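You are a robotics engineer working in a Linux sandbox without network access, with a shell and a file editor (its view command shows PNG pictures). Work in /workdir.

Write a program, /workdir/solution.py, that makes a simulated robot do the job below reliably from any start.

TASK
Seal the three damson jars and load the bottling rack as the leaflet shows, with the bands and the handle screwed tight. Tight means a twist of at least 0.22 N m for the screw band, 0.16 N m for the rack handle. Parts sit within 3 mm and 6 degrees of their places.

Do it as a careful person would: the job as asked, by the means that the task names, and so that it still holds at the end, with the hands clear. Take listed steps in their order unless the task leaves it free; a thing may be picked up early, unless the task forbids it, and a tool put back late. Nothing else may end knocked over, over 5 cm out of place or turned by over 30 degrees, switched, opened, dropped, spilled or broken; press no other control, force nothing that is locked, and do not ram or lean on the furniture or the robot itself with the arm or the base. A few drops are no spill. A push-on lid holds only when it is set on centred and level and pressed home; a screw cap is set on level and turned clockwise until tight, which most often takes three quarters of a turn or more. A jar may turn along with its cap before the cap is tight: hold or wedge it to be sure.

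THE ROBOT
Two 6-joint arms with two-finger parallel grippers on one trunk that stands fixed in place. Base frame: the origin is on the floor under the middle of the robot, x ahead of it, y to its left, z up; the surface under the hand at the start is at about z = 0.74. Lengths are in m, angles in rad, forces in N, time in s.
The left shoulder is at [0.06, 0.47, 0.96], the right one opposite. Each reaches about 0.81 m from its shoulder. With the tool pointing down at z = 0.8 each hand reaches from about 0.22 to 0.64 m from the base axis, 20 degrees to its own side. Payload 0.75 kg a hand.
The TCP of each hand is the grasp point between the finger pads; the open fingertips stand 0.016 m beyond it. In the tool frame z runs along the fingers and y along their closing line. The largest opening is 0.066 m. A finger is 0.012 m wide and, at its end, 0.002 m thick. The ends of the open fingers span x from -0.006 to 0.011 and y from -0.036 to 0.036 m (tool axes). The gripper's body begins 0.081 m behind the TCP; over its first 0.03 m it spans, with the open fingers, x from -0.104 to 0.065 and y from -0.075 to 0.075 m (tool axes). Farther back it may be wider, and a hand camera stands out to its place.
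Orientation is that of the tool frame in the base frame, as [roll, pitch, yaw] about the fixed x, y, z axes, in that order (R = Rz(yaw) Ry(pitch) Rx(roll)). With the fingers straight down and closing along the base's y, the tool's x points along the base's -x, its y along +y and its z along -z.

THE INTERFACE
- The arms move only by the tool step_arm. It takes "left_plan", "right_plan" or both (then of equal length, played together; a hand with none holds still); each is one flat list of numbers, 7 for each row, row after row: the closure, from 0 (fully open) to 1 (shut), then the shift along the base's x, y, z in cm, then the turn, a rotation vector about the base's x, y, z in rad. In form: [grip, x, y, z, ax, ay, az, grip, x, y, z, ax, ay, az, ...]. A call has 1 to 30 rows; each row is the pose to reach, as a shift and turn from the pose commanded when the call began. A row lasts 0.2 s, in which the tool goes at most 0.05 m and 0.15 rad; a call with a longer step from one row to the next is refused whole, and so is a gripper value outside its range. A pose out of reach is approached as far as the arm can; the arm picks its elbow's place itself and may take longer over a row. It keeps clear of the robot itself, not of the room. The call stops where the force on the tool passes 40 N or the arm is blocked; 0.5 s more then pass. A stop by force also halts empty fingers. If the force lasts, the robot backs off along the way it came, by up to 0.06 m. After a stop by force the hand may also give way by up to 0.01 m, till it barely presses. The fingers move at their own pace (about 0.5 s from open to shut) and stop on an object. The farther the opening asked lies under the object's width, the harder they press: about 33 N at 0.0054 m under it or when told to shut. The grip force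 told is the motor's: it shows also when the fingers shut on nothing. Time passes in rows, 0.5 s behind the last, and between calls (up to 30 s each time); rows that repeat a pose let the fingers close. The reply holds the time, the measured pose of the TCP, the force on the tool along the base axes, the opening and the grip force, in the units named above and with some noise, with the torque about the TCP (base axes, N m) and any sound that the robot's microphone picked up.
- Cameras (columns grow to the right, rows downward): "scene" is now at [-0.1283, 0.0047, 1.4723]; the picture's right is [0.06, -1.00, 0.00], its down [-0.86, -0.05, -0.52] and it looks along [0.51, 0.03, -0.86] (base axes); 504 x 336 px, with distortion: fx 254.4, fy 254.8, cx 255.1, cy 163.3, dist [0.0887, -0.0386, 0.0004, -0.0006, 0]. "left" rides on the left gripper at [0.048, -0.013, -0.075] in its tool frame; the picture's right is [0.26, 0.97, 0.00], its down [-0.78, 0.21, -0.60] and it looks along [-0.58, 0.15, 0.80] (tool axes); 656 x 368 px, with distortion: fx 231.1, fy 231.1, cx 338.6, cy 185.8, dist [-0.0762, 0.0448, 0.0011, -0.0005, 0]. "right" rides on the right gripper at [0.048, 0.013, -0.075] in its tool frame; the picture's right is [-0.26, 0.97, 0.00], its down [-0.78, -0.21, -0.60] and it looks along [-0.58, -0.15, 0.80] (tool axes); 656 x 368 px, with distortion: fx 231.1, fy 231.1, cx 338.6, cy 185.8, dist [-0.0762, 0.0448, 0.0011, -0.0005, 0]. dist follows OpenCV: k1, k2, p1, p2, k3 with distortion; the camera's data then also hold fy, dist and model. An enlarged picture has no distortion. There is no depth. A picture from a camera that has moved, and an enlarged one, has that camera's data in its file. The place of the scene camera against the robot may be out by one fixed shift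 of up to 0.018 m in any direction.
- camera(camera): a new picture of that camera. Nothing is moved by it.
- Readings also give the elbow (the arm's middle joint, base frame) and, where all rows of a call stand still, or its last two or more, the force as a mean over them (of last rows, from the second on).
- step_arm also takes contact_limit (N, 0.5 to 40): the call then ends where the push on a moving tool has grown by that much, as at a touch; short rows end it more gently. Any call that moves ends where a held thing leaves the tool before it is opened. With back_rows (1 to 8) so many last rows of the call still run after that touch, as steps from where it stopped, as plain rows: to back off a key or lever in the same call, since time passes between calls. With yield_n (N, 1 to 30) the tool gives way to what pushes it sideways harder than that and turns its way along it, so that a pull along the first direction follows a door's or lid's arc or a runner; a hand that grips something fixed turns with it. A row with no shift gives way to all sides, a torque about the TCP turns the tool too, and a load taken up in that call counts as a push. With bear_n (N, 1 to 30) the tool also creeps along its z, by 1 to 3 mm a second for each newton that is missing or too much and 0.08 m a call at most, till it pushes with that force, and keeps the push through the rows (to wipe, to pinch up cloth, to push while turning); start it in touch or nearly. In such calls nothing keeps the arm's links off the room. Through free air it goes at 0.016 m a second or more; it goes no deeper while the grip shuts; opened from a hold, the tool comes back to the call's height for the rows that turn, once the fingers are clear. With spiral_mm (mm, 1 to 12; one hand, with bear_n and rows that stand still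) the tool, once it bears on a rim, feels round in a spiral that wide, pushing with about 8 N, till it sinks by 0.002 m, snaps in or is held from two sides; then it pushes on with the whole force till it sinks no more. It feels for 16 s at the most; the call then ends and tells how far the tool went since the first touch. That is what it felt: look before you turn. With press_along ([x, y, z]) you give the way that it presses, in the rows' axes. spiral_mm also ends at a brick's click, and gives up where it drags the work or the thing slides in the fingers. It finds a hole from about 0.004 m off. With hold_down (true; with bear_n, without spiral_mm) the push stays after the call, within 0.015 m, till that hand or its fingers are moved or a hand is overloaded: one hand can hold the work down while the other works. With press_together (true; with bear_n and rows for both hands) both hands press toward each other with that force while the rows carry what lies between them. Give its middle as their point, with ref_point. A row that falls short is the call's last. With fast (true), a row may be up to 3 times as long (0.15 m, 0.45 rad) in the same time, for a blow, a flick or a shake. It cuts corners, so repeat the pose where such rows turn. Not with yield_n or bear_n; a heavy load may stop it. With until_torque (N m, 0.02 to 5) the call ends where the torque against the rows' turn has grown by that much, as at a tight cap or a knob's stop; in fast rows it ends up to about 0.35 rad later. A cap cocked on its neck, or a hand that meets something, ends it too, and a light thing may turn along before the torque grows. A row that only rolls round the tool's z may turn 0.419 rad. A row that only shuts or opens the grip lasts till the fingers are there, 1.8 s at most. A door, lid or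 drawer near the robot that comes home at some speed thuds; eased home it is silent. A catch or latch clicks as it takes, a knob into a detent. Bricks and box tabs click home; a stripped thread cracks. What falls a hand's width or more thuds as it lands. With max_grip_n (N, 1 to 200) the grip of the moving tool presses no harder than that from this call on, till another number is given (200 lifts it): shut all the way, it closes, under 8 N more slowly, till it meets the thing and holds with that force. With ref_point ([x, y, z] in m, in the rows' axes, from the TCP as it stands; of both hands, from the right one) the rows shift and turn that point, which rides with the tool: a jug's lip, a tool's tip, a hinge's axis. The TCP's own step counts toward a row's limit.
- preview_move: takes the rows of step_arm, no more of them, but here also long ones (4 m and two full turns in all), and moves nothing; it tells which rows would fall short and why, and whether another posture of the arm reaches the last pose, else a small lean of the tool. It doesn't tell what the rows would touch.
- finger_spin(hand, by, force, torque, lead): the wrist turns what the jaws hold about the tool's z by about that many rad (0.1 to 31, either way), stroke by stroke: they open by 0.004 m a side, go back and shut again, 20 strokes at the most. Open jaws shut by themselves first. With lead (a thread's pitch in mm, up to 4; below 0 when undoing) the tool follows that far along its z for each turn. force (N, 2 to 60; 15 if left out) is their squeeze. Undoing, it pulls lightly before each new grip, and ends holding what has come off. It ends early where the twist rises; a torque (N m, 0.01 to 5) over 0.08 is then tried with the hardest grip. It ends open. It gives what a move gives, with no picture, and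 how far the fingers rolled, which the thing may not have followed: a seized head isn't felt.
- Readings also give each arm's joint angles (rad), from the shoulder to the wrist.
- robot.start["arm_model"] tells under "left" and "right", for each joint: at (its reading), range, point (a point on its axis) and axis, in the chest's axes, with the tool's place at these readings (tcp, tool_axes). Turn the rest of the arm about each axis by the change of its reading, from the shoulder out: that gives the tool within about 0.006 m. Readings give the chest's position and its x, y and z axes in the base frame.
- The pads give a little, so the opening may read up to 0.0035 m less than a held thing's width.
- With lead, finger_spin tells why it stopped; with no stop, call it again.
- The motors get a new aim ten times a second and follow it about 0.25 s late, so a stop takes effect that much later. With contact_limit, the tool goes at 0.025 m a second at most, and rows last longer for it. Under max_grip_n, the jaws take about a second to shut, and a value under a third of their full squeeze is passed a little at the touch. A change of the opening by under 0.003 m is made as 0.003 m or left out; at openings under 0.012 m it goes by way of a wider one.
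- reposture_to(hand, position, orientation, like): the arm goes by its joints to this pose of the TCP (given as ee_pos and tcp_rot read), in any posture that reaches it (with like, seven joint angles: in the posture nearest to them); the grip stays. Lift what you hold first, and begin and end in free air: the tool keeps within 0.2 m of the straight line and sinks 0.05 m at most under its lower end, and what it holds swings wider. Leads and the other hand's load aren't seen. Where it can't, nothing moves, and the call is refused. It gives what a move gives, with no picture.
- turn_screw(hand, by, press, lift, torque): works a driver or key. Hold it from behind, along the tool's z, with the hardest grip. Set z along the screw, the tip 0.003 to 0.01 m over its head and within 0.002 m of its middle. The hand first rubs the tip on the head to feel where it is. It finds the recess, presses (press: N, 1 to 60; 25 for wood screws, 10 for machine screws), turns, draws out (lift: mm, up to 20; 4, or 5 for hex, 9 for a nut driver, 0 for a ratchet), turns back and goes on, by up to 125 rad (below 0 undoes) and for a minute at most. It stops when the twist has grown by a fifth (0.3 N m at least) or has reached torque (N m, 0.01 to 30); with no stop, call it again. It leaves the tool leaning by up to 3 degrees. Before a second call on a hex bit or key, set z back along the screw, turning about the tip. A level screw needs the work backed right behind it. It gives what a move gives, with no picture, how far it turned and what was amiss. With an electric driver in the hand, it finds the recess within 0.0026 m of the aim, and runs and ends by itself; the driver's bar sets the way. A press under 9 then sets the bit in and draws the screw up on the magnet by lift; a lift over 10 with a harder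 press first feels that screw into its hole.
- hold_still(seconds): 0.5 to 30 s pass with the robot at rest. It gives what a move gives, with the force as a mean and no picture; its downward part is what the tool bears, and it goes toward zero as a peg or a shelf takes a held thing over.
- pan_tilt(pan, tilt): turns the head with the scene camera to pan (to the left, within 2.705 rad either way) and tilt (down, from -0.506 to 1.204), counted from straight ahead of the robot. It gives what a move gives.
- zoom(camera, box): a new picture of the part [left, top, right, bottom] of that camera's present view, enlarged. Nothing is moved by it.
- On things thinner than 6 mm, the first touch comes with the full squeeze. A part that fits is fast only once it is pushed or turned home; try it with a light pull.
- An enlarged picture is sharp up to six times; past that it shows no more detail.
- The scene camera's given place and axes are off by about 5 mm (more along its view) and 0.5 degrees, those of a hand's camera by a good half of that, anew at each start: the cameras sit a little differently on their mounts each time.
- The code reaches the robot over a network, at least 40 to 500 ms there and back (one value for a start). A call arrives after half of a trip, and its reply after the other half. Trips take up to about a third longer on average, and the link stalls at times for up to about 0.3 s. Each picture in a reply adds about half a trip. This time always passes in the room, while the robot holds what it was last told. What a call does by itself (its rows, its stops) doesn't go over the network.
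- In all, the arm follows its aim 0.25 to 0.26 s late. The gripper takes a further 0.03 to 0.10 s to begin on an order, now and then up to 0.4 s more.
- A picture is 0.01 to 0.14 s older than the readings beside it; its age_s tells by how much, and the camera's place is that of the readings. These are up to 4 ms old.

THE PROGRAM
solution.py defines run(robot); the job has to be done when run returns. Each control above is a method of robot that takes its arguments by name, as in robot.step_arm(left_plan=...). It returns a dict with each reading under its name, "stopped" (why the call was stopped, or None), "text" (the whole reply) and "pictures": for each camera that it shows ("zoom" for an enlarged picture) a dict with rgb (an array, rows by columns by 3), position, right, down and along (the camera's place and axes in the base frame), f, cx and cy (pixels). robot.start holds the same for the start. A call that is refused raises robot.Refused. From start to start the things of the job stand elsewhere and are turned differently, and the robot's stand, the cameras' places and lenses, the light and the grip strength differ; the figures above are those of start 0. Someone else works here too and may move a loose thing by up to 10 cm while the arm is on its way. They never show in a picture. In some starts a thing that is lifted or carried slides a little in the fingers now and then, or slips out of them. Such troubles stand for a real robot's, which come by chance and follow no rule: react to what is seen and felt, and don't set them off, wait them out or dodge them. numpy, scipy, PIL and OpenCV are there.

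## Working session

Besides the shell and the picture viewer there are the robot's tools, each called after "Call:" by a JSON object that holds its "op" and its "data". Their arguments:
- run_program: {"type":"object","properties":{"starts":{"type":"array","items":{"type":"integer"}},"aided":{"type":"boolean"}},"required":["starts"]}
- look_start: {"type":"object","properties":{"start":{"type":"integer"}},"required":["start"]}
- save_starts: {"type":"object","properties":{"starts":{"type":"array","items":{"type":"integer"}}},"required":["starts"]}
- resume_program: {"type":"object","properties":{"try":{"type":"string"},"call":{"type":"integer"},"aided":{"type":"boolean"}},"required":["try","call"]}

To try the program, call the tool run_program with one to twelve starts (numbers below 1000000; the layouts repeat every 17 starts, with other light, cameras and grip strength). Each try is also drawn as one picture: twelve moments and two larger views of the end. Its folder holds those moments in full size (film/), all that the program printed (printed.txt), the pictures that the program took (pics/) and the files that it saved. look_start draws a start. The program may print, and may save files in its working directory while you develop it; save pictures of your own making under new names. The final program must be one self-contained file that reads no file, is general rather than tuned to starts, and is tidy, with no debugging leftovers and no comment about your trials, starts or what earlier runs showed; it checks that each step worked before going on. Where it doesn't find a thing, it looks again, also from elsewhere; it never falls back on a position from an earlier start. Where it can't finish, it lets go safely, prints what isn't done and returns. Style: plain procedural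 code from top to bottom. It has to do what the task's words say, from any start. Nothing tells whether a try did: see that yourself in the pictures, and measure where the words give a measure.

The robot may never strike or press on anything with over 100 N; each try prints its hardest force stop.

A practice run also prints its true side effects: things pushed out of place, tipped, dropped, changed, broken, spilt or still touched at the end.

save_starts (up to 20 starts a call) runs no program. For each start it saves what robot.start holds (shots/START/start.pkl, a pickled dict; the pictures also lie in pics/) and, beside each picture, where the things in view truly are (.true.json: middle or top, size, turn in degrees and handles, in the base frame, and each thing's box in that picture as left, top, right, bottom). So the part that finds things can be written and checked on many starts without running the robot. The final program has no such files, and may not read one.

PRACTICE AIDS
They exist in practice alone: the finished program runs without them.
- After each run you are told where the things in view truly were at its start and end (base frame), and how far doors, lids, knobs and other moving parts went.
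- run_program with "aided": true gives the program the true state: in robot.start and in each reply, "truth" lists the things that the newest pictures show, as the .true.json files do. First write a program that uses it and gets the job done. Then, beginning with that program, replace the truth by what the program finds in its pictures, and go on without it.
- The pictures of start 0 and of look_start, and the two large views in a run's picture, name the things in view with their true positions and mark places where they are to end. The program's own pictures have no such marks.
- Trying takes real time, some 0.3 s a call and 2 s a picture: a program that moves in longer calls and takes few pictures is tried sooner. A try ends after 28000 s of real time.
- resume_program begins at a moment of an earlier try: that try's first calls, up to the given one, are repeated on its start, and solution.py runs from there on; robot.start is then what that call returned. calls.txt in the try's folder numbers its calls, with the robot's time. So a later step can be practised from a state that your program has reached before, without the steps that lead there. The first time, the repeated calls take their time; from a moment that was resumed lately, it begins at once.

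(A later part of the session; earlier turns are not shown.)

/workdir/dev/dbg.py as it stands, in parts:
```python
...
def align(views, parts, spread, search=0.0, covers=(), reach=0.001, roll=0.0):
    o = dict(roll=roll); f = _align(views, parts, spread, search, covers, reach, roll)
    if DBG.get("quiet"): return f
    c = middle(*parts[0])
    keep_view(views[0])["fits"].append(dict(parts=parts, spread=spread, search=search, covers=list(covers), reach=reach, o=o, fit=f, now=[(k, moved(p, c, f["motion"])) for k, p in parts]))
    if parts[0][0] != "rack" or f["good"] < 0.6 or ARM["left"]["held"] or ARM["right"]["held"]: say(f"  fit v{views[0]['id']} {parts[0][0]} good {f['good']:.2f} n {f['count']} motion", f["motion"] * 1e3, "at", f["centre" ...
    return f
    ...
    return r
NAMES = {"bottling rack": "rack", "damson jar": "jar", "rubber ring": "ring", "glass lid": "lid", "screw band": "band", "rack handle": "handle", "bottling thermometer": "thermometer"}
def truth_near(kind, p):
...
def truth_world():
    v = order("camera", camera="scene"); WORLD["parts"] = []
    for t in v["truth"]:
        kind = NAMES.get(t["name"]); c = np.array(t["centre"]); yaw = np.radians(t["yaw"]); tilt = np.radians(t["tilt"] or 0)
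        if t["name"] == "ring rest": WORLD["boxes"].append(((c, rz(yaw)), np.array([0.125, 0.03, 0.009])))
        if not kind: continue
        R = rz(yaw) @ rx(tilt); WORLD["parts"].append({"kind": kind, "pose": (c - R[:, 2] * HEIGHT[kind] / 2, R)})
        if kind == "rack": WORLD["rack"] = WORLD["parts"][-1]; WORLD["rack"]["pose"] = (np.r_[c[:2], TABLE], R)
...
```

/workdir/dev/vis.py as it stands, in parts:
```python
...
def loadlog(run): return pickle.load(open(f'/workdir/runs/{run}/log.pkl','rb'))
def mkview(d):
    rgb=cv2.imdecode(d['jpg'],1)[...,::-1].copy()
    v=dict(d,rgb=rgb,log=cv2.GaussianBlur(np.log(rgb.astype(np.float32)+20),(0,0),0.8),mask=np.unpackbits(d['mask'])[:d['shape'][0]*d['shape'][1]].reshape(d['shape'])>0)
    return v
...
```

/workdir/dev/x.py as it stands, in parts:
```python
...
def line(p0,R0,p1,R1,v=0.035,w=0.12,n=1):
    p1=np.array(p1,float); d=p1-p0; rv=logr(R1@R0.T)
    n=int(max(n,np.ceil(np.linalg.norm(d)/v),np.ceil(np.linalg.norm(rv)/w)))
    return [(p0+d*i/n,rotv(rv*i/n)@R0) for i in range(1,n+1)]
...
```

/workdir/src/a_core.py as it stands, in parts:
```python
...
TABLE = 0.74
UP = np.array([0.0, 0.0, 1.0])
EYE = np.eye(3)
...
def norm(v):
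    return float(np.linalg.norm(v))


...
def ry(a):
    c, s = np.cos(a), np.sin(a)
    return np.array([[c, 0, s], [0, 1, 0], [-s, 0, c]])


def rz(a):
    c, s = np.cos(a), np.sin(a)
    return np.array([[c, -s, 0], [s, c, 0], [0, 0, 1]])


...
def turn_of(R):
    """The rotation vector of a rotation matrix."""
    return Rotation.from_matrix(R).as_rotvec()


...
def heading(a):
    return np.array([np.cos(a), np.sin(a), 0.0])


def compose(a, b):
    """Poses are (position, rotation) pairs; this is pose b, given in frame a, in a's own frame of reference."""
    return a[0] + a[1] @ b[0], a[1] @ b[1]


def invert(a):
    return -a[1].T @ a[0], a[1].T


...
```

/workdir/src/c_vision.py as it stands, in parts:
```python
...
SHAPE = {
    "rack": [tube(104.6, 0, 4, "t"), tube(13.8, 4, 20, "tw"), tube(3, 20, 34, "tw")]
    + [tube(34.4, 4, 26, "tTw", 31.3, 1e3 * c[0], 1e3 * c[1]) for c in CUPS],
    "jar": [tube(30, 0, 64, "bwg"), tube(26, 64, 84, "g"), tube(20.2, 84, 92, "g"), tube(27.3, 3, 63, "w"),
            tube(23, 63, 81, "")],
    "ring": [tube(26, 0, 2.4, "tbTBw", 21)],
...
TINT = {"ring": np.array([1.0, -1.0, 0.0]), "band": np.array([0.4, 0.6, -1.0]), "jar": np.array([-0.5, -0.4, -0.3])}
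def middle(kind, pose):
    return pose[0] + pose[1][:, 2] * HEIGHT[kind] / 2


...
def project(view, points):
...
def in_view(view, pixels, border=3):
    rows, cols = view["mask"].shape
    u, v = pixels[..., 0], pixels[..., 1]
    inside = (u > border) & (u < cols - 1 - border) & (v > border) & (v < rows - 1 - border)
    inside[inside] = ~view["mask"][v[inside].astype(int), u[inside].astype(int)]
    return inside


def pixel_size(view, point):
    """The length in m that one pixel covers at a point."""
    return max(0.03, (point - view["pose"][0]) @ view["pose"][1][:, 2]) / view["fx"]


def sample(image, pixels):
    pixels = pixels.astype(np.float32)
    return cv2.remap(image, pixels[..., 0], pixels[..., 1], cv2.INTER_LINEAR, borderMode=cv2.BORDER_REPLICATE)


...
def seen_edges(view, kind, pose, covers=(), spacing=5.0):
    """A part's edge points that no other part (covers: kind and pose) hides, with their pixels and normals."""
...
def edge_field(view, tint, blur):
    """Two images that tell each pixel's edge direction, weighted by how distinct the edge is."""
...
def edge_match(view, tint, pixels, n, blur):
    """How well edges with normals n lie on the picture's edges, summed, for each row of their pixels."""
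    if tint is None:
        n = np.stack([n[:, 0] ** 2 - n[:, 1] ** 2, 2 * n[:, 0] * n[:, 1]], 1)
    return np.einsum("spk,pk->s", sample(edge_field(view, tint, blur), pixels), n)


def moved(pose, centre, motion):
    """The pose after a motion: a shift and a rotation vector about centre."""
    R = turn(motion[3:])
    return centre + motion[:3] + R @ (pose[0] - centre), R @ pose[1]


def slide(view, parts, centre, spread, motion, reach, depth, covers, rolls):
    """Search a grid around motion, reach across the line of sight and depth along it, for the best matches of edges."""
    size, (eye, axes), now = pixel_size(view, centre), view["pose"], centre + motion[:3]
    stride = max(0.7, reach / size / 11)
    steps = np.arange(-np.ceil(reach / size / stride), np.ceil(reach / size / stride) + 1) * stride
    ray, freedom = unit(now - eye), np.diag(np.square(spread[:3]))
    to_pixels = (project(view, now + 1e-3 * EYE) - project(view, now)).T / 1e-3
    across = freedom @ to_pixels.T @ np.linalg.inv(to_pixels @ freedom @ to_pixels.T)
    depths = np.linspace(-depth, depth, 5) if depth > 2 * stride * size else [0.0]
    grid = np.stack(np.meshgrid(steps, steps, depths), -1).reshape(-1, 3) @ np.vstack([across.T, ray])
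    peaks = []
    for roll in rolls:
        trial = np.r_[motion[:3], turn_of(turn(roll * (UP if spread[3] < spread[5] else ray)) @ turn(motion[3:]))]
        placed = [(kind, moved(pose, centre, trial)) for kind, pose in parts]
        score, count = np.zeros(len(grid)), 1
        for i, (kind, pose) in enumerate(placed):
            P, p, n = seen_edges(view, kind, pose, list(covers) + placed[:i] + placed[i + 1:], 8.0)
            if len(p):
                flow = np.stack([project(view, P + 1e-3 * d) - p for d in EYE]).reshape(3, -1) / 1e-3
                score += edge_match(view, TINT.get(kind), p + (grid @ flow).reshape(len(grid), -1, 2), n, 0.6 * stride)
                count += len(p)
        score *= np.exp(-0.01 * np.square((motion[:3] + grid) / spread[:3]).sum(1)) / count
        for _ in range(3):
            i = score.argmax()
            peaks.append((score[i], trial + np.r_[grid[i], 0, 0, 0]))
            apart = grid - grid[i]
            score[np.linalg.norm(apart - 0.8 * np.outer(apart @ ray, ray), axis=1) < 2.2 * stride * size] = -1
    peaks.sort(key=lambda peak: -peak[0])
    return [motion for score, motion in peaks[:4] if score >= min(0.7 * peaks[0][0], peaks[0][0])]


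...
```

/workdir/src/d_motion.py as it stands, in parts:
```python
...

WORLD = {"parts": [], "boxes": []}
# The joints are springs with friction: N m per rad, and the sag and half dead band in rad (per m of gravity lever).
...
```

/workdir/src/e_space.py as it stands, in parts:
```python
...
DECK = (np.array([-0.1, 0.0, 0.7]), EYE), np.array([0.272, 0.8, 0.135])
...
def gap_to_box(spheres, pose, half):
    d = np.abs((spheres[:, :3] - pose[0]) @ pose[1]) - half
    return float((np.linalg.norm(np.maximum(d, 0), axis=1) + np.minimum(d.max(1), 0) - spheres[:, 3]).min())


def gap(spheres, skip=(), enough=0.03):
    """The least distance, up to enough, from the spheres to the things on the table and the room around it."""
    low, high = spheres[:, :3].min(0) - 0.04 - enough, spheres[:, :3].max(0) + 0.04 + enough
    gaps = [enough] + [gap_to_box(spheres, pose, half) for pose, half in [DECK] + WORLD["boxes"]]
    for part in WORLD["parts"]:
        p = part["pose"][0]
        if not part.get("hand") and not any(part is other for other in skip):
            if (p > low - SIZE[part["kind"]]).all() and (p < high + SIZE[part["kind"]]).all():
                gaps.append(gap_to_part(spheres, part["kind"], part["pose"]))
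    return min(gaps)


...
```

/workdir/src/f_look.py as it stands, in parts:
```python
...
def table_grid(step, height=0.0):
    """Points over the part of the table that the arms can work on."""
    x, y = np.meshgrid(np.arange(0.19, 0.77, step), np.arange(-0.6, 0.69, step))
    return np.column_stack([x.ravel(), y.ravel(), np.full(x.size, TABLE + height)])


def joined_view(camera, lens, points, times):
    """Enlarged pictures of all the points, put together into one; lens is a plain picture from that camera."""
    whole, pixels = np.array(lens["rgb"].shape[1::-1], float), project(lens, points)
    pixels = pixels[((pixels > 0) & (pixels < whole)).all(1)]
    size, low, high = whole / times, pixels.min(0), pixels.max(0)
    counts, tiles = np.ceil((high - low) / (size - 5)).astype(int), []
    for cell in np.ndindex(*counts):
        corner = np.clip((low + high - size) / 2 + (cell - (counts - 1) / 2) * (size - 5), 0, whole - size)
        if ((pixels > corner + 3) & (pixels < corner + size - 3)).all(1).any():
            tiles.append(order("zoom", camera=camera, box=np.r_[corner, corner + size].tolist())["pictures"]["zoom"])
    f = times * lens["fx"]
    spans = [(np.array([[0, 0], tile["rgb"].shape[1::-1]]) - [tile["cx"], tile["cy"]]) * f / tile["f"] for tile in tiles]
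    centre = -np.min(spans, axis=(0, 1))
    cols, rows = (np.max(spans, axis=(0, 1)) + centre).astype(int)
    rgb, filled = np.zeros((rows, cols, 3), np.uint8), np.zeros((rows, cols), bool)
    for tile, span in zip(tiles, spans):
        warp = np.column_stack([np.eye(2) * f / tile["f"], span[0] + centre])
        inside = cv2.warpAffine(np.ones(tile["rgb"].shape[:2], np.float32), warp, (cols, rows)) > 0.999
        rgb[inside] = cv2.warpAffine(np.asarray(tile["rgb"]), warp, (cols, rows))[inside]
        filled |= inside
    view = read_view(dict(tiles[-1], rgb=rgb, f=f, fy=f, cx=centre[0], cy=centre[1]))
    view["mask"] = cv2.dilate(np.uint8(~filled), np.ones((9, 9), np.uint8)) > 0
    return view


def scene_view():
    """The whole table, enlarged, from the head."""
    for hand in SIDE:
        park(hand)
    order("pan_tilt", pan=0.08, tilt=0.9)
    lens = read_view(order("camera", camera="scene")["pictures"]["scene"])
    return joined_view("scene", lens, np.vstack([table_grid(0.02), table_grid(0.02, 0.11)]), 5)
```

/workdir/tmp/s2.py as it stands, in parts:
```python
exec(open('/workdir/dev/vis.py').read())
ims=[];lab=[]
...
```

View /workdir/tmp/a.png

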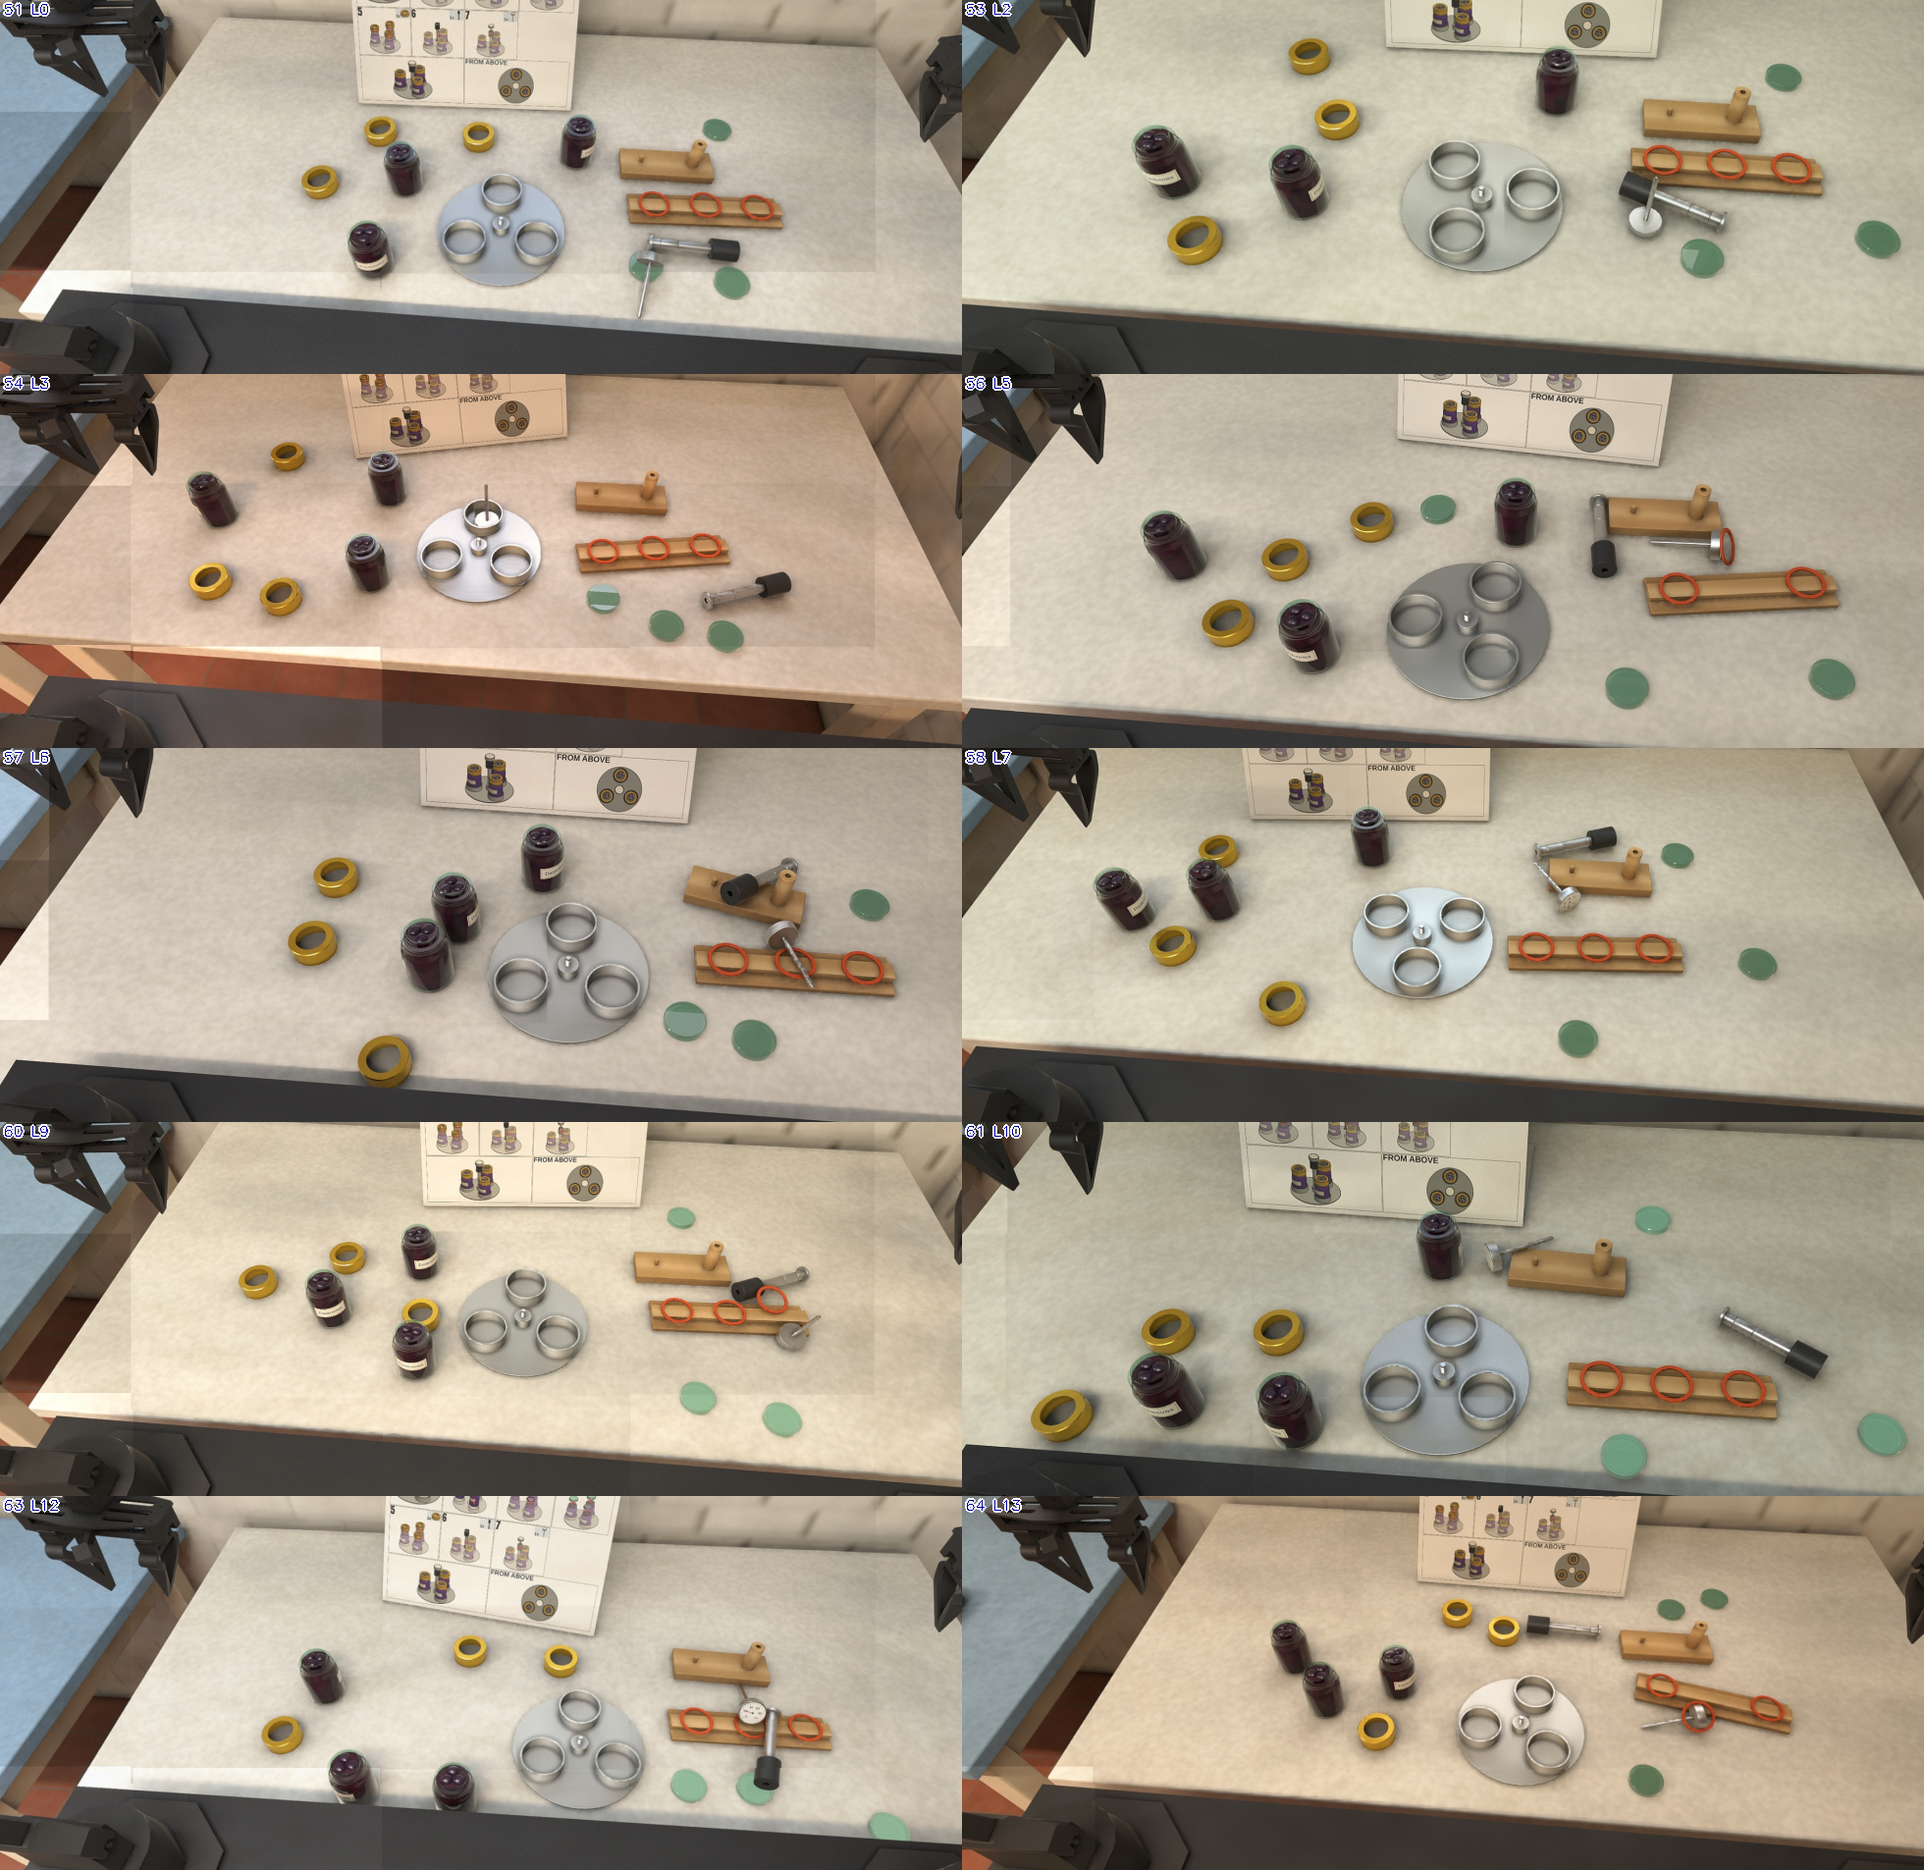

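```bash
cd /workdir
cat > tmp/c1.py <<'E'
exec(open('/workdir/dev/vis.py').read())
NAMES = {"bottling rack": "rack", "damson jar": "jar", "rubber ring": "ring", "glass lid": "lid", "screw band": "band", "rack handle": "handle", "bottling thermometer": "thermometer"}
import matplotlib; matplotlib.use('Agg'); import matplotlib.pyplot as plt
fig,ax=plt.subplots(1,2,figsize=(16,8)); col=dict(jar='purple',ring='r',lid='g',band='y',wood='brown',rack='b',table='c',knob='k')
for s in (51,53,54,55,56,57,58,60,61,63,64,65):
    L=loadlog(f'020_start{s}'); v=mkview(L['views'][0]); T=list(L['all'].values())
    t=[t for t in T if t['name']=='bottling rack'][0]; rack=(np.r_[t['centre'][:2],TABLE],rz(np.radians(t['yaw'])))
    f=align([v],[('rack',rack)],[.015]*3+[.009]*3,0.04,reach=0.003)
    v['pose']=compose(rack,compose(invert(f['pose']),v['pose']))
    g=table_grid(0.01); p=project(v,g); ok=in_view(v,p)&(g[:,0]>0.3)&(g[:,0]<0.62)&(np.abs(g[:,1])<0.5); base=np.median(sample(v['log'],p[ok][None])[0],0)
    print(s,round(f['good'],2),f['motion']*1e3,np.exp(base)-20)
    def put(k,P):
        p=project(v,P); c=sample(v['log'],p[in_view(v,p)][None])[0]-base if in_view(v,p).any() else np.zeros((0,3))
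        ax[0].plot(c[:,0]-c[:,1],c[:,1]-c[:,2],'.',ms=2,c=col[k]); ax[1].plot(c[:,0]-c[:,2],c.mean(1),'.',ms=2,c=col[k])
    rs=np.random.default_rng(0); A=rs.uniform(0,6.28,40); H=np.array([heading(a) for a in A]); U=rs.uniform(0,1,(40,1))
    for t in T:
        k=NAMES.get(t['name']); c=np.array(t['centre'])
        if k=='jar': put(k,c+H*U*.02+rs.uniform(-.03,.03,(40,1))*UP)
        if k=='lid': put(k,c+H*U*.02)
        if k=='band': put(k,c+H*.025+.011*UP)
        if k=='ring' and t['tilt']<3: put(k,c+H*.0235)
        if k=='rack': put(k,c+H*U*.09)
        if t['name'] in('ring rest','peg block'): put('wood',np.r_[c[:2],TABLE+.012]+(rs.uniform(-1,1,(40,3))*[.07,.025,0])@rz(np.radians(t['yaw'])).T)
    put('table',g[ok][::20])
ax[0].set_xlabel('R-G');ax[0].set_ylabel('G-B');ax[1].set_xlabel('R-B');ax[1].set_ylabel('L');[a.grid() for a in ax];plt.tight_layout();plt.savefig('tmp/a.png',dpi=80)
E
python3 tmp/c1.py
```

```text
Traceback (most recent call last):
  File "/workdir/tmp/c1.py", line 3, in <module>
    import matplotlib; matplotlib.use('Agg'); import matplotlib.pyplot as plt
    ^^^^^^^^^^^^^^^^^
ModuleNotFoundError: No module named 'matplotlib'
```

```bash
cd /workdir && python3 - <<'E'
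s=open('tmp/c1.py').read()
s=s.replace("import matplotlib; matplotlib.use('Agg'); import matplotlib.pyplot as plt\n","")
s=s.replace("fig,ax=plt.subplots(1,2,figsize=(16,8)); col=dict(jar='purple',ring='r',lid='g',band='y',wood='brown',rack='b',table='c',knob='k')","""IM=np.full((2,640,640,3),255,np.uint8); col=dict(jar=(140,0,160),ring=(255,0,0),lid=(0,160,0),band=(220,190,0),wood=(130,70,20),rack=(0,0,255),table=(0,200,200),knob=(0,0,0))
X=lambda x:int(200+x*300); Y=lambda y,i:int(500-y*300) if i==0 else int(160-y*220)
for i in (0,1):
    for g in np.arange(-2,2,.2):
        cv2.line(IM[i],(X(g),0),(X(g),640),(225,225,225)); cv2.line(IM[i],(0,Y(g,i)),(640,Y(g,i)),(225,225,225)); cv2.putText(IM[i],'%.1f'%g,(X(g),630),0,.4,(0,0,0)); cv2.putText(IM[i],'%.1f'%g,(0,Y(g,i)),0,.4,(0,0,0))""")
s=s.replace("ax[0].plot(c[:,0]-c[:,1],c[:,1]-c[:,2],'.',ms=2,c=col[k]); ax[1].plot(c[:,0]-c[:,2],c.mean(1),'.',ms=2,c=col[k])","for r,g_,b in c: cv2.circle(IM[0],(X(r-g_),Y(g_-b,0)),1,col[k],-1); cv2.circle(IM[1],(X(r-b),Y((r+g_+b)/3,1)),1,col[k],-1)")
s=s[:s.index("ax[0].set_xlabel")]+"cv2.imwrite('tmp/a.png',np.hstack(IM)[...,::-1])\n"
open('tmp/c1.py','w').write(s)
E
python3 tmp/c1.py
```

```text
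51 0.91 [ 0.13  9.43 -0.14 -0.85 -1.85  0.43] [193.91 187.09 176.33]
53 0.92 [14.01 -0.13  2.84 -0.41 -6.13  1.61] [193.03 189.05 168.83]
54 0.96 [-9.27 -4.39  1.57 -1.61 -4.76 -3.87] [207.96 183.3  164.62]
55 0.88 [ 6.29 -4.15  0.54  1.95 -6.48 -0.45] [156.81 148.15 135.81]
56 0.85 [-16.78  -7.93 -11.1   -6.45   7.02 -10.27] [177.17 168.75 152.2 ]
57 0.89 [  6.6  -13.03  -0.56  -4.73  -2.6   -3.23] [181.33 170.92 158.44]
58 0.96 [  3.35 -10.48   9.6   -6.07  -4.21  -6.99] [194.95 189.39 170.76]
60 0.86 [  9.26  -7.81 -17.54   0.38   1.19   0.17] [214.88 200.67 177.61]
61 0.9 [ -1.37 -10.5   -1.28  -6.06   0.95   5.74] [164.06 161.22 143.53]
63 0.89 [  7.39  -6.36  -1.48 -10.73  -1.79   3.3 ] [210.47 202.42 187.53]
64 0.94 [ -3.56 -14.41   1.18  -1.73   0.25 -11.46] [202.51 181.72 155.65]
65 0.96 [ 7.98 -3.85  4.81 -3.77 -0.46  9.79] [202.7  199.23 176.39]
```

View /workdir/tmp/a.png

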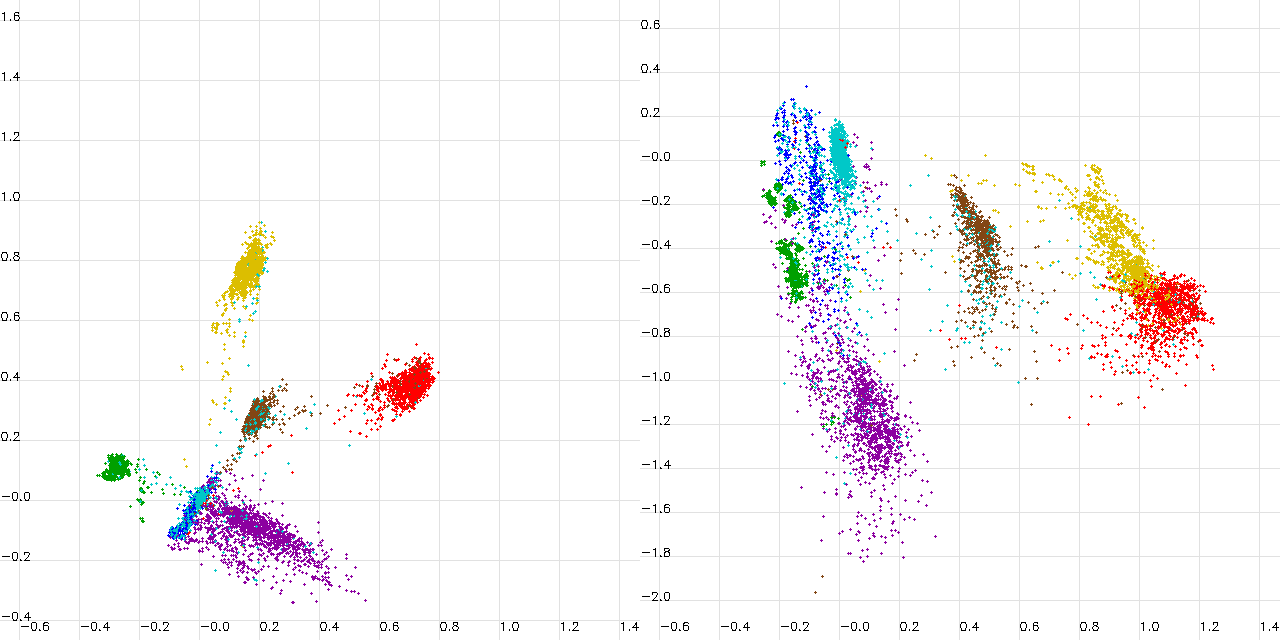

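```bash
cd /workdir && git init -q 2>/dev/null; printf 'runs\nshots\ntmp/*.png\nstart0\npics\n__pycache__\nsolution.py\ntmp/*.pkl\n' > .gitignore; git add -A >/dev/null 2>&1; git -c user.name=a -c user.email=a@b commit -qm "before detection" 2>&1 | tail -1
git mv src/g_plan.py src/h_plan.py; git mv src/h_hands.py src/i_hands.py
python3 - <<'E'
s=open('src/c_vision.py').read()
old=s[s.index("        placed = [(kind, moved(pose, centre, trial)) for kind, pose in parts]\n"):s.index("        for _ in range(3):\n            i = score.argmax()")]
new='''        score = match_shifts(view, [(kind, moved(pose, centre, trial)) for kind, pose in parts], grid, stride, covers)
        score *= np.exp(-0.01 * np.square((motion[:3] + grid) / spread[:3]).sum(1))
'''
s=s.replace(old,new)
s=s.replace('''def slide(view''','''def match_shifts(view, parts, shifts, stride, covers, spacing=8.0):
    """How well the parts' edges lie on the picture's after each of the shifts, which are a stride (pixels) apart."""
    score, count = np.zeros(len(shifts)), 1
    for i, (kind, pose) in enumerate(parts):
        P, p, n = seen_edges(view, kind, pose, list(covers) + parts[:i] + parts[i + 1:], spacing)
        if len(p):
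            flow = (project(view, P + 1e-3 * EYE[:, None]) - p).reshape(3, -1) / 1e-3
            score += edge_match(view, TINT.get(kind), p + (shifts @ flow).reshape(len(shifts), -1, 2), n, 0.6 * stride)
            count += len(p)
    return score / count


def slide(view''')
open('src/c_vision.py','w').write(s)
s=open('src/f_look.py').read()
s=s.replace('''    x, y = np.meshgrid(np.arange(0.19, 0.77, step), np.arange(-0.6, 0.69, step))
    return np.column_stack([x.ravel(), y.ravel(), np.full(x.size, TABLE + height)])''','''    x, y = np.meshgrid(np.arange(0.19, 0.77, step), np.arange(-0.6, 0.69, step))
    return np.dstack([x, y, np.full_like(x, TABLE + height)])''')
s=s.replace('''np.vstack([table_grid(0.02), table_grid(0.02, 0.11)]), 5)''','''np.vstack([*table_grid(0.02), *table_grid(0.02, 0.11)]), 5)''')
s=s.replace('''        rgb[inside] = cv2.warpAffine(np.asarray(tile["rgb"]), warp, (cols, rows))[inside]
''','''        laid, shared = cv2.warpAffine(np.asarray(tile["rgb"]), warp, (cols, rows)), inside & filled
        gain = (rgb[shared].sum(0) + 1.0) / (laid[shared].sum(0) + 1.0)
        rgb[inside] = np.minimum(gain * laid[inside], 255)
''')
open('src/f_look.py','w').write(s)
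E
cat > src/g_find.py <<'E'


# ---------------------------------------------------------------- finding things on the table

COUNT = {"jar": 3, "handle": 1, "band": 3, "lid": 3, "ring": 3, "thermometer": 1}
# What gives a part away: how high up its axis that lies (mm), its radius (mm), the least share of that disc that shows
# it, and how far (mm) the part may then be from there.
CLUE = {"rack": (20, 70, 0.05, 50), "jar": (46, 28, 0.2, 32), "handle": (115, 17, 0.4, 14), "band": (11, 28, 0.1, 24),
        "lid": (5, 24, 0.15, 22), "ring": (1, 26, 0.05, 24), "thermometer": (70, 30, 0.04, 38)}
# The tilts (degrees) in which each may lie.
TILTS = {"jar": (0,), "band": (0,), "lid": (0,), "ring": (0, 15, 30, 45, 60, 75),
         "handle": (0, 70, 80, 90, 100, 110), "thermometer": (0, 25, 45, 62, 78, 92, 106, 125, 145, 163, 180)}


def mask_robot(view):
    """Mask what the robot's deck covers."""
    rows, cols = view["mask"].shape
    u, v = np.meshgrid((np.arange(cols) - view["cx"]) / view["fx"], (np.arange(rows) - view["cy"]) / view["fy"])
    eye, R = view["pose"]
    ahead, down = R[0, 0] * u + R[0, 1] * v + R[0, 2], -(R[2, 0] * u + R[2, 1] * v + R[2, 2])
    edge = DECK[0][0] + DECK[1] + 0.004
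    for z in (edge[2], TABLE):
        view["mask"] |= (eye[0] - edge[0]) * down + (eye[2] - z) * ahead < 0


def colours(view):
    """For each thing that has a colour of its own, where the view shows it; the table's colour is the measure."""
    if "colours" not in view:
        pixels = project(view, table_grid(0.01))
        table = np.median(sample(view["log"], pixels)[in_view(view, pixels)], axis=0)
        r, g, b = np.moveaxis(view["log"] - table, 2, 0)
        red, yellow, dark = r - g, g - b, r + g + b < -2.4
        view["colours"] = {"ring": (red > 0.45) & (yellow > 0.15), "band": (red < 0.35) & (yellow > 0.52),
                           "lid": (red < -0.12) & (red - 0.6 * yellow < -0.14) & ~dark,
                           "jar": dark & (red - yellow > 0.08) & (yellow < 0.1),
                           "handle": dark & (red - yellow < 0.08) & (yellow < 0.1),
                           "wood": (red > 0.1) & (red < 0.4) & (yellow > 0.16) & (yellow < 0.5)}
    return view["colours"]


def silhouette(view, parts, grow=0.0):
    """The pixels that the parts (kind and pose) cover, with a margin in m."""
    mask = np.zeros(view["mask"].shape, np.uint8)
    circle = np.array([heading(a) for a in np.arange(16) * np.pi / 8])
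    for kind, (p, R) in parts:
        for x, y, r_in, r_out, z0, z1, _ in SHAPE[kind]:
            rims = p + np.vstack([[x, y, z] + (r_out + grow) * circle for z in (z0 - grow, z1 + grow)]) @ R.T
            if ((rims - view["pose"][0]) @ view["pose"][1][:, 2]).min() > 0.02:
                cv2.fillConvexPoly(mask, cv2.convexHull(np.clip(project(view, rims), -9e3, 9e3).astype(np.int32)), 1)
    return mask > 0


def known(*kinds):
    return [(part["kind"], part["pose"]) for part in WORLD["parts"] if part["kind"] in kinds and not part.get("hand")]


def unexplained(view):
    """The view without the coloured things and the edges of all that is known: what is left is bare metal."""
    coloured = np.uint8(sum(colours(view)[kind] for kind in ("ring", "band", "lid", "wood")) > 0)
    mask = cv2.erode(coloured, np.ones((5, 5), np.uint8))
    for kind, pose in known("rack", "lid", "ring"):
        for pixel in seen_edges(view, kind, pose, spacing=2.0)[1]:
            cv2.circle(mask, np.clip(pixel, -9e3, 9e3).astype(int).tolist(), 3, 1, -1)
    plain = {key: value for key, value in view.items() if isinstance(key, str)}
    return dict(plain, mask=view["mask"] | (mask > 0) | silhouette(view, known("jar", "handle", "band"), 0.002))


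def clues(view, kind):
    """Places that look as if a part of this kind, not known yet, might be there; the best first."""
    along, radius, least, reach = np.array(CLUE[kind]) / [1e3, 1e3, 1, 1e3]
    if kind in colours(view):
        others = known("jar", "band", "handle") if kind == "handle" else known(kind)
        evidence = np.float32(colours(view)[kind] & ~silhouette(view, others, 0.004))
    else:
        evidence = np.linalg.norm(edge_field(view, None, 1.5), axis=2)
    grid = table_grid(0.002, min(along, radius))
    pixels = project(view, grid)
    share = cv2.GaussianBlur(sample(evidence, pixels) * in_view(view, pixels), (0, 0), 0.6 * radius / 0.002)
    places = []
    while share.max() > least and len(places) < (10 if kind in colours(view) else 24):
        row, col = np.unravel_index(share.argmax(), share.shape)
        cv2.circle(share, (int(col), int(row)), int(max(1.2 * reach, 1.4 * radius) / 0.002), 0, -1)
        if gap_to_boxes(np.r_[grid[row, col], 0][None], "leaflet") > 0:
            places.append(grid[row, col])
    return places


def attitudes(kind):
    """The turns of a part that are worth trying."""
    if kind == "rack":
        return [rz(a) for a in np.radians(np.arange(0, 120, 8))]
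    step = np.radians(30 if kind == "ring" else 10)
    return [rz(a) @ ry(tilt) for tilt in np.radians(TILTS[kind])
            for a in np.linspace(0, 2 * np.pi, max(1, round(2 * np.pi * np.sin(tilt) ** 0.5 / step - 0.2)), endpoint=False)]


def resting(kind, R):
    """The height of a part's foot when it rests on the table, turned by R."""
    return TABLE - min(z * R[2, 2] - r * norm(R[:2, 2]) for _, _, _, r, z0, z1, _ in SHAPE[kind] for z in (z0, z1))


def hunt(views, kind, place, reach, lifts, covers):
    """Try a part in all attitudes round a place, this high over resting; gives the best matches (score, pose)."""
    stride = max(0.0015, reach / 9)
    steps = np.arange(-np.ceil(reach / stride), np.ceil(reach / stride) + 1) * stride
    shifts, found = np.stack(np.meshgrid(steps, steps, lifts), -1).reshape(-1, 3), []
    for R in attitudes(kind):
        clue = R[:, 2] * CLUE[kind][0] / 1e3
        ray = place - views[0]["pose"][0]
        foot = place + ray * (resting(kind, R) + clue[2] - place[2]) / ray[2] - clue
        score = 0
        for view in views:
            pixels = stride / pixel_size(view, place)
            score += match_shifts(view, [(kind, (foot, R))], shifts, pixels, covers, 1.3 * max(pixels, 3.0))
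        found.append((score.max() / len(views), (foot + shifts[score.argmax()], R)))
    return sorted(found, key=lambda match: -match[0])


def quality(views, kind, fit, covers):
    """How convincing a fit is: the share of its edges that are found, less for the wrong colours inside them."""
    shares = []
    for view in views:
        inside = silhouette(view, [(kind, fit["pose"])]) & ~view["mask"]
        if kind in colours(view):
            inside &= ~silhouette(view, covers)
            shares.append(colours(view)[kind][inside].sum() / (inside.sum() + 1) / (0.2 if kind in ("ring", "handle") else 0.4))
        else:
            shares.append(1.25 - 2 * sum(colour[inside].sum() for colour in colours(view).values()) / (inside.sum() + 1))
    return fit["good"] * min(1.0, np.mean(shares), fit["count"] / 40)


def candidates(view, kind):
    """Fits of a part to the view wherever it may be, the most convincing first."""
    covers = known("jar", "handle", "band") if kind in ("band", "lid", "ring") else known("jar")
    covers += known("thermometer") if kind in ("lid", "ring") else []
    searched = unexplained(view) if kind == "thermometer" else view
    lift = 0.012 if kind == "ring" else 0.0
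    matches = [match for place in clues(searched, kind)
               for match in hunt([searched], kind, place, CLUE[kind][3] / 1e3, [lift], covers)[:3]]
    if kind not in colours(view):
        matches = sorted(matches, key=lambda match: -match[0])[:15]
    upright = TILTS.get(kind, (0,)) == (0,)
    spread = [0.01, 0.01, 0.002, 0.002, 0.002, 0.1] if upright else [0.01, 0.01, 0.004, 0.1, 0.1, 0.1]
    fits = [dict(align([view], [(kind, pose)], spread, 0.0, covers, CLUE[kind][3] / 1e4), score=score) for score, pose in matches]
    for fit in fits:
        fit["quality"] = quality([view], kind, fit, covers)
    return sorted(fits, key=lambda fit: -fit["quality"])
E
python3 - <<'E'
s=open('/workdir/src/e_space.py').read()
s=s.replace('''def gap(spheres''','''def gap_to_boxes(spheres, *names):
    return min([1.0] + [gap_to_box(spheres, *box) for name in names for box in WORLD["boxes"].get(name, ())])


def gap(spheres''')
s=s.replace('''[enough] + [gap_to_box(spheres, pose, half) for pose, half in [DECK] + WORLD["boxes"]]''','''[enough, gap_to_box(spheres, *DECK), gap_to_boxes(spheres, *WORLD["boxes"])]''')
open('/workdir/src/e_space.py','w').write(s)
s=open('/workdir/src/d_motion.py').read()
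s=s.replace('"boxes": []}','"boxes": {}}')
open('/workdir/src/d_motion.py','w').write(s)
E
cat > dev/data.py <<'E'
exec(open('/workdir/dev/vis.py').read())
import time
NAMES = {"bottling rack": "rack", "damson jar": "jar", "rubber ring": "ring", "glass lid": "lid", "screw band": "band", "rack handle": "handle", "bottling thermometer": "thermometer"}
STARTS=(51,53,54,55,56,57,58,60,61,63,64,65)
def scene(s,correct=True):
    L=loadlog(f'020_start{s}'); v=mkview(L['views'][0]); T=list(L['all'].values())
    t=[t for t in T if t['name']=='bottling rack'][0]; rack=(np.r_[t['centre'][:2],TABLE],rz(np.radians(t['yaw'])))
    if correct:
        f=align([v],[('rack',rack)],[.015]*3+[.009]*3,0.04,reach=0.003); v['pose']=compose(rack,compose(invert(f['pose']),v['pose']))
    mask_robot(v); WORLD['parts']=[]; WORLD['boxes']={}
    return L,v,T,rack
def err(T,kind,pose):
    m=middle(kind,pose); t=min((t for t in T if NAMES.get(t['name'])==kind),key=lambda t:norm(m-t['centre']))
    return m-t['centre'],t
E
cat > tmp/d1.py <<'E'
exec(open('/workdir/dev/data.py').read())
for s in STARTS:
    L,v,T,rack=scene(s,False); t0=time.time(); F=candidates(v,'rack')
    print(s,'%.1fs'%(time.time()-t0),[(round(f['quality'],2),round(f['score'],3),round(norm(err(T,'rack',f['pose'])[0])*1e3)) for f in F[:7]], round(np.degrees(turn_of(F[0]['pose'][1]@rack[1].T)[2])%120))
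E
python3 tmp/d1.py 2>&1 | sed 's/np.float64//g'
```

```text
bash: line 177: git: command not found
51 3.3s [(0.91, (0.376), 9), (0.62, (0.328), 11), (0.62, (0.309), 11), (0.34, (0.167), 132), (0.34, (0.163), 132), (0.29, (0.192), 128), ((0.22), (0.135), 238)] 0
53 4.0s [(0.93, (0.307), 14), (0.93, (0.347), 14), (0.47, (0.265), 10), (0.45, (0.198), 80), (0.31, (0.124), 118), (0.29, (0.158), 74), (0.25, (0.115), 117)] 0
54 3.1s [(0.95, (0.337), 11), (0.95, (0.372), 11), (0.46, (0.206), 58), (0.42, (0.29), 14), (0.37, (0.17), 85), ((0.36), (0.164), 117), (0.35, (0.163), 131)] 120
55 4.1s [(0.91, (0.389), 7), (0.53, (0.306), 7), (0.37, (0.287), 5), ((0.29), (0.131), 122), (0.28, (0.145), 138), (0.25, (0.128), 111), ((0.19), (0.13), 122)] 120
56 4.0s [(0.77, (0.31), 23), (0.77, (0.35), 23), (0.46, (0.254), 28), (0.27, (0.134), 92), (0.24, (0.126), 94), ((0.16), (0.164), 293), ((0.15), (0.164), 294)] 120
57 4.2s [(0.89, (0.322), 14), (0.88, (0.364), 14), (0.67, (0.279), 15), (0.45, (0.146), 81), (0.37, (0.158), 83), ((0.36), (0.157), 99), (0.33, (0.195), 71)] 120
58 3.9s [(0.94, (0.321), 14), (0.94, (0.356), 14), (0.41, (0.29), 9), (0.25, (0.127), 372), ((0.24), (0.168), 143), ((0.23), (0.133), 142), ((0.23), (0.142), 137)] 120
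60 3.4s [(0.72, (0.317), 11), (0.71, (0.289), 11), (0.47, (0.251), 12), (0.28, (0.174), 77), ((0.28), (0.139), 103), ((0.26), (0.172), 112), ((0.25), (0.151), 105)] 120
61 4.3s [(0.9, (0.318), 11), (0.9, (0.366), 11), (0.55, (0.276), 13), (0.38, (0.178), 83), (0.38, (0.171), 76), (0.33, (0.17), 76), (0.32, (0.133), 120)] 0
63 3.5s [(0.84, (0.325), 9), (0.84, (0.354), 9), (0.62, (0.278), 9), (0.45, (0.177), 75), (0.34, (0.161), 73), ((0.26), (0.143), 129), ((0.26), (0.139), 129)] 0
64 3.6s [(0.95, (0.353), 15), (0.94, (0.417), 15), (0.57, (0.31), 17), (0.25, (0.15), 42), ((0.21), (0.154), 239), ((0.2), (0.154), 242), ((0.2), (0.137), 219)] 119
65 4.0s [(0.96, (0.312), 10), (0.96, (0.369), 10), (0.44, (0.278), 4), (0.29, (0.162), 140), (0.29, (0.155), 141), (0.29, (0.163), 138), (0.29, (0.132), 115)] 1bash: git: command not found
bash: git: command not found
```

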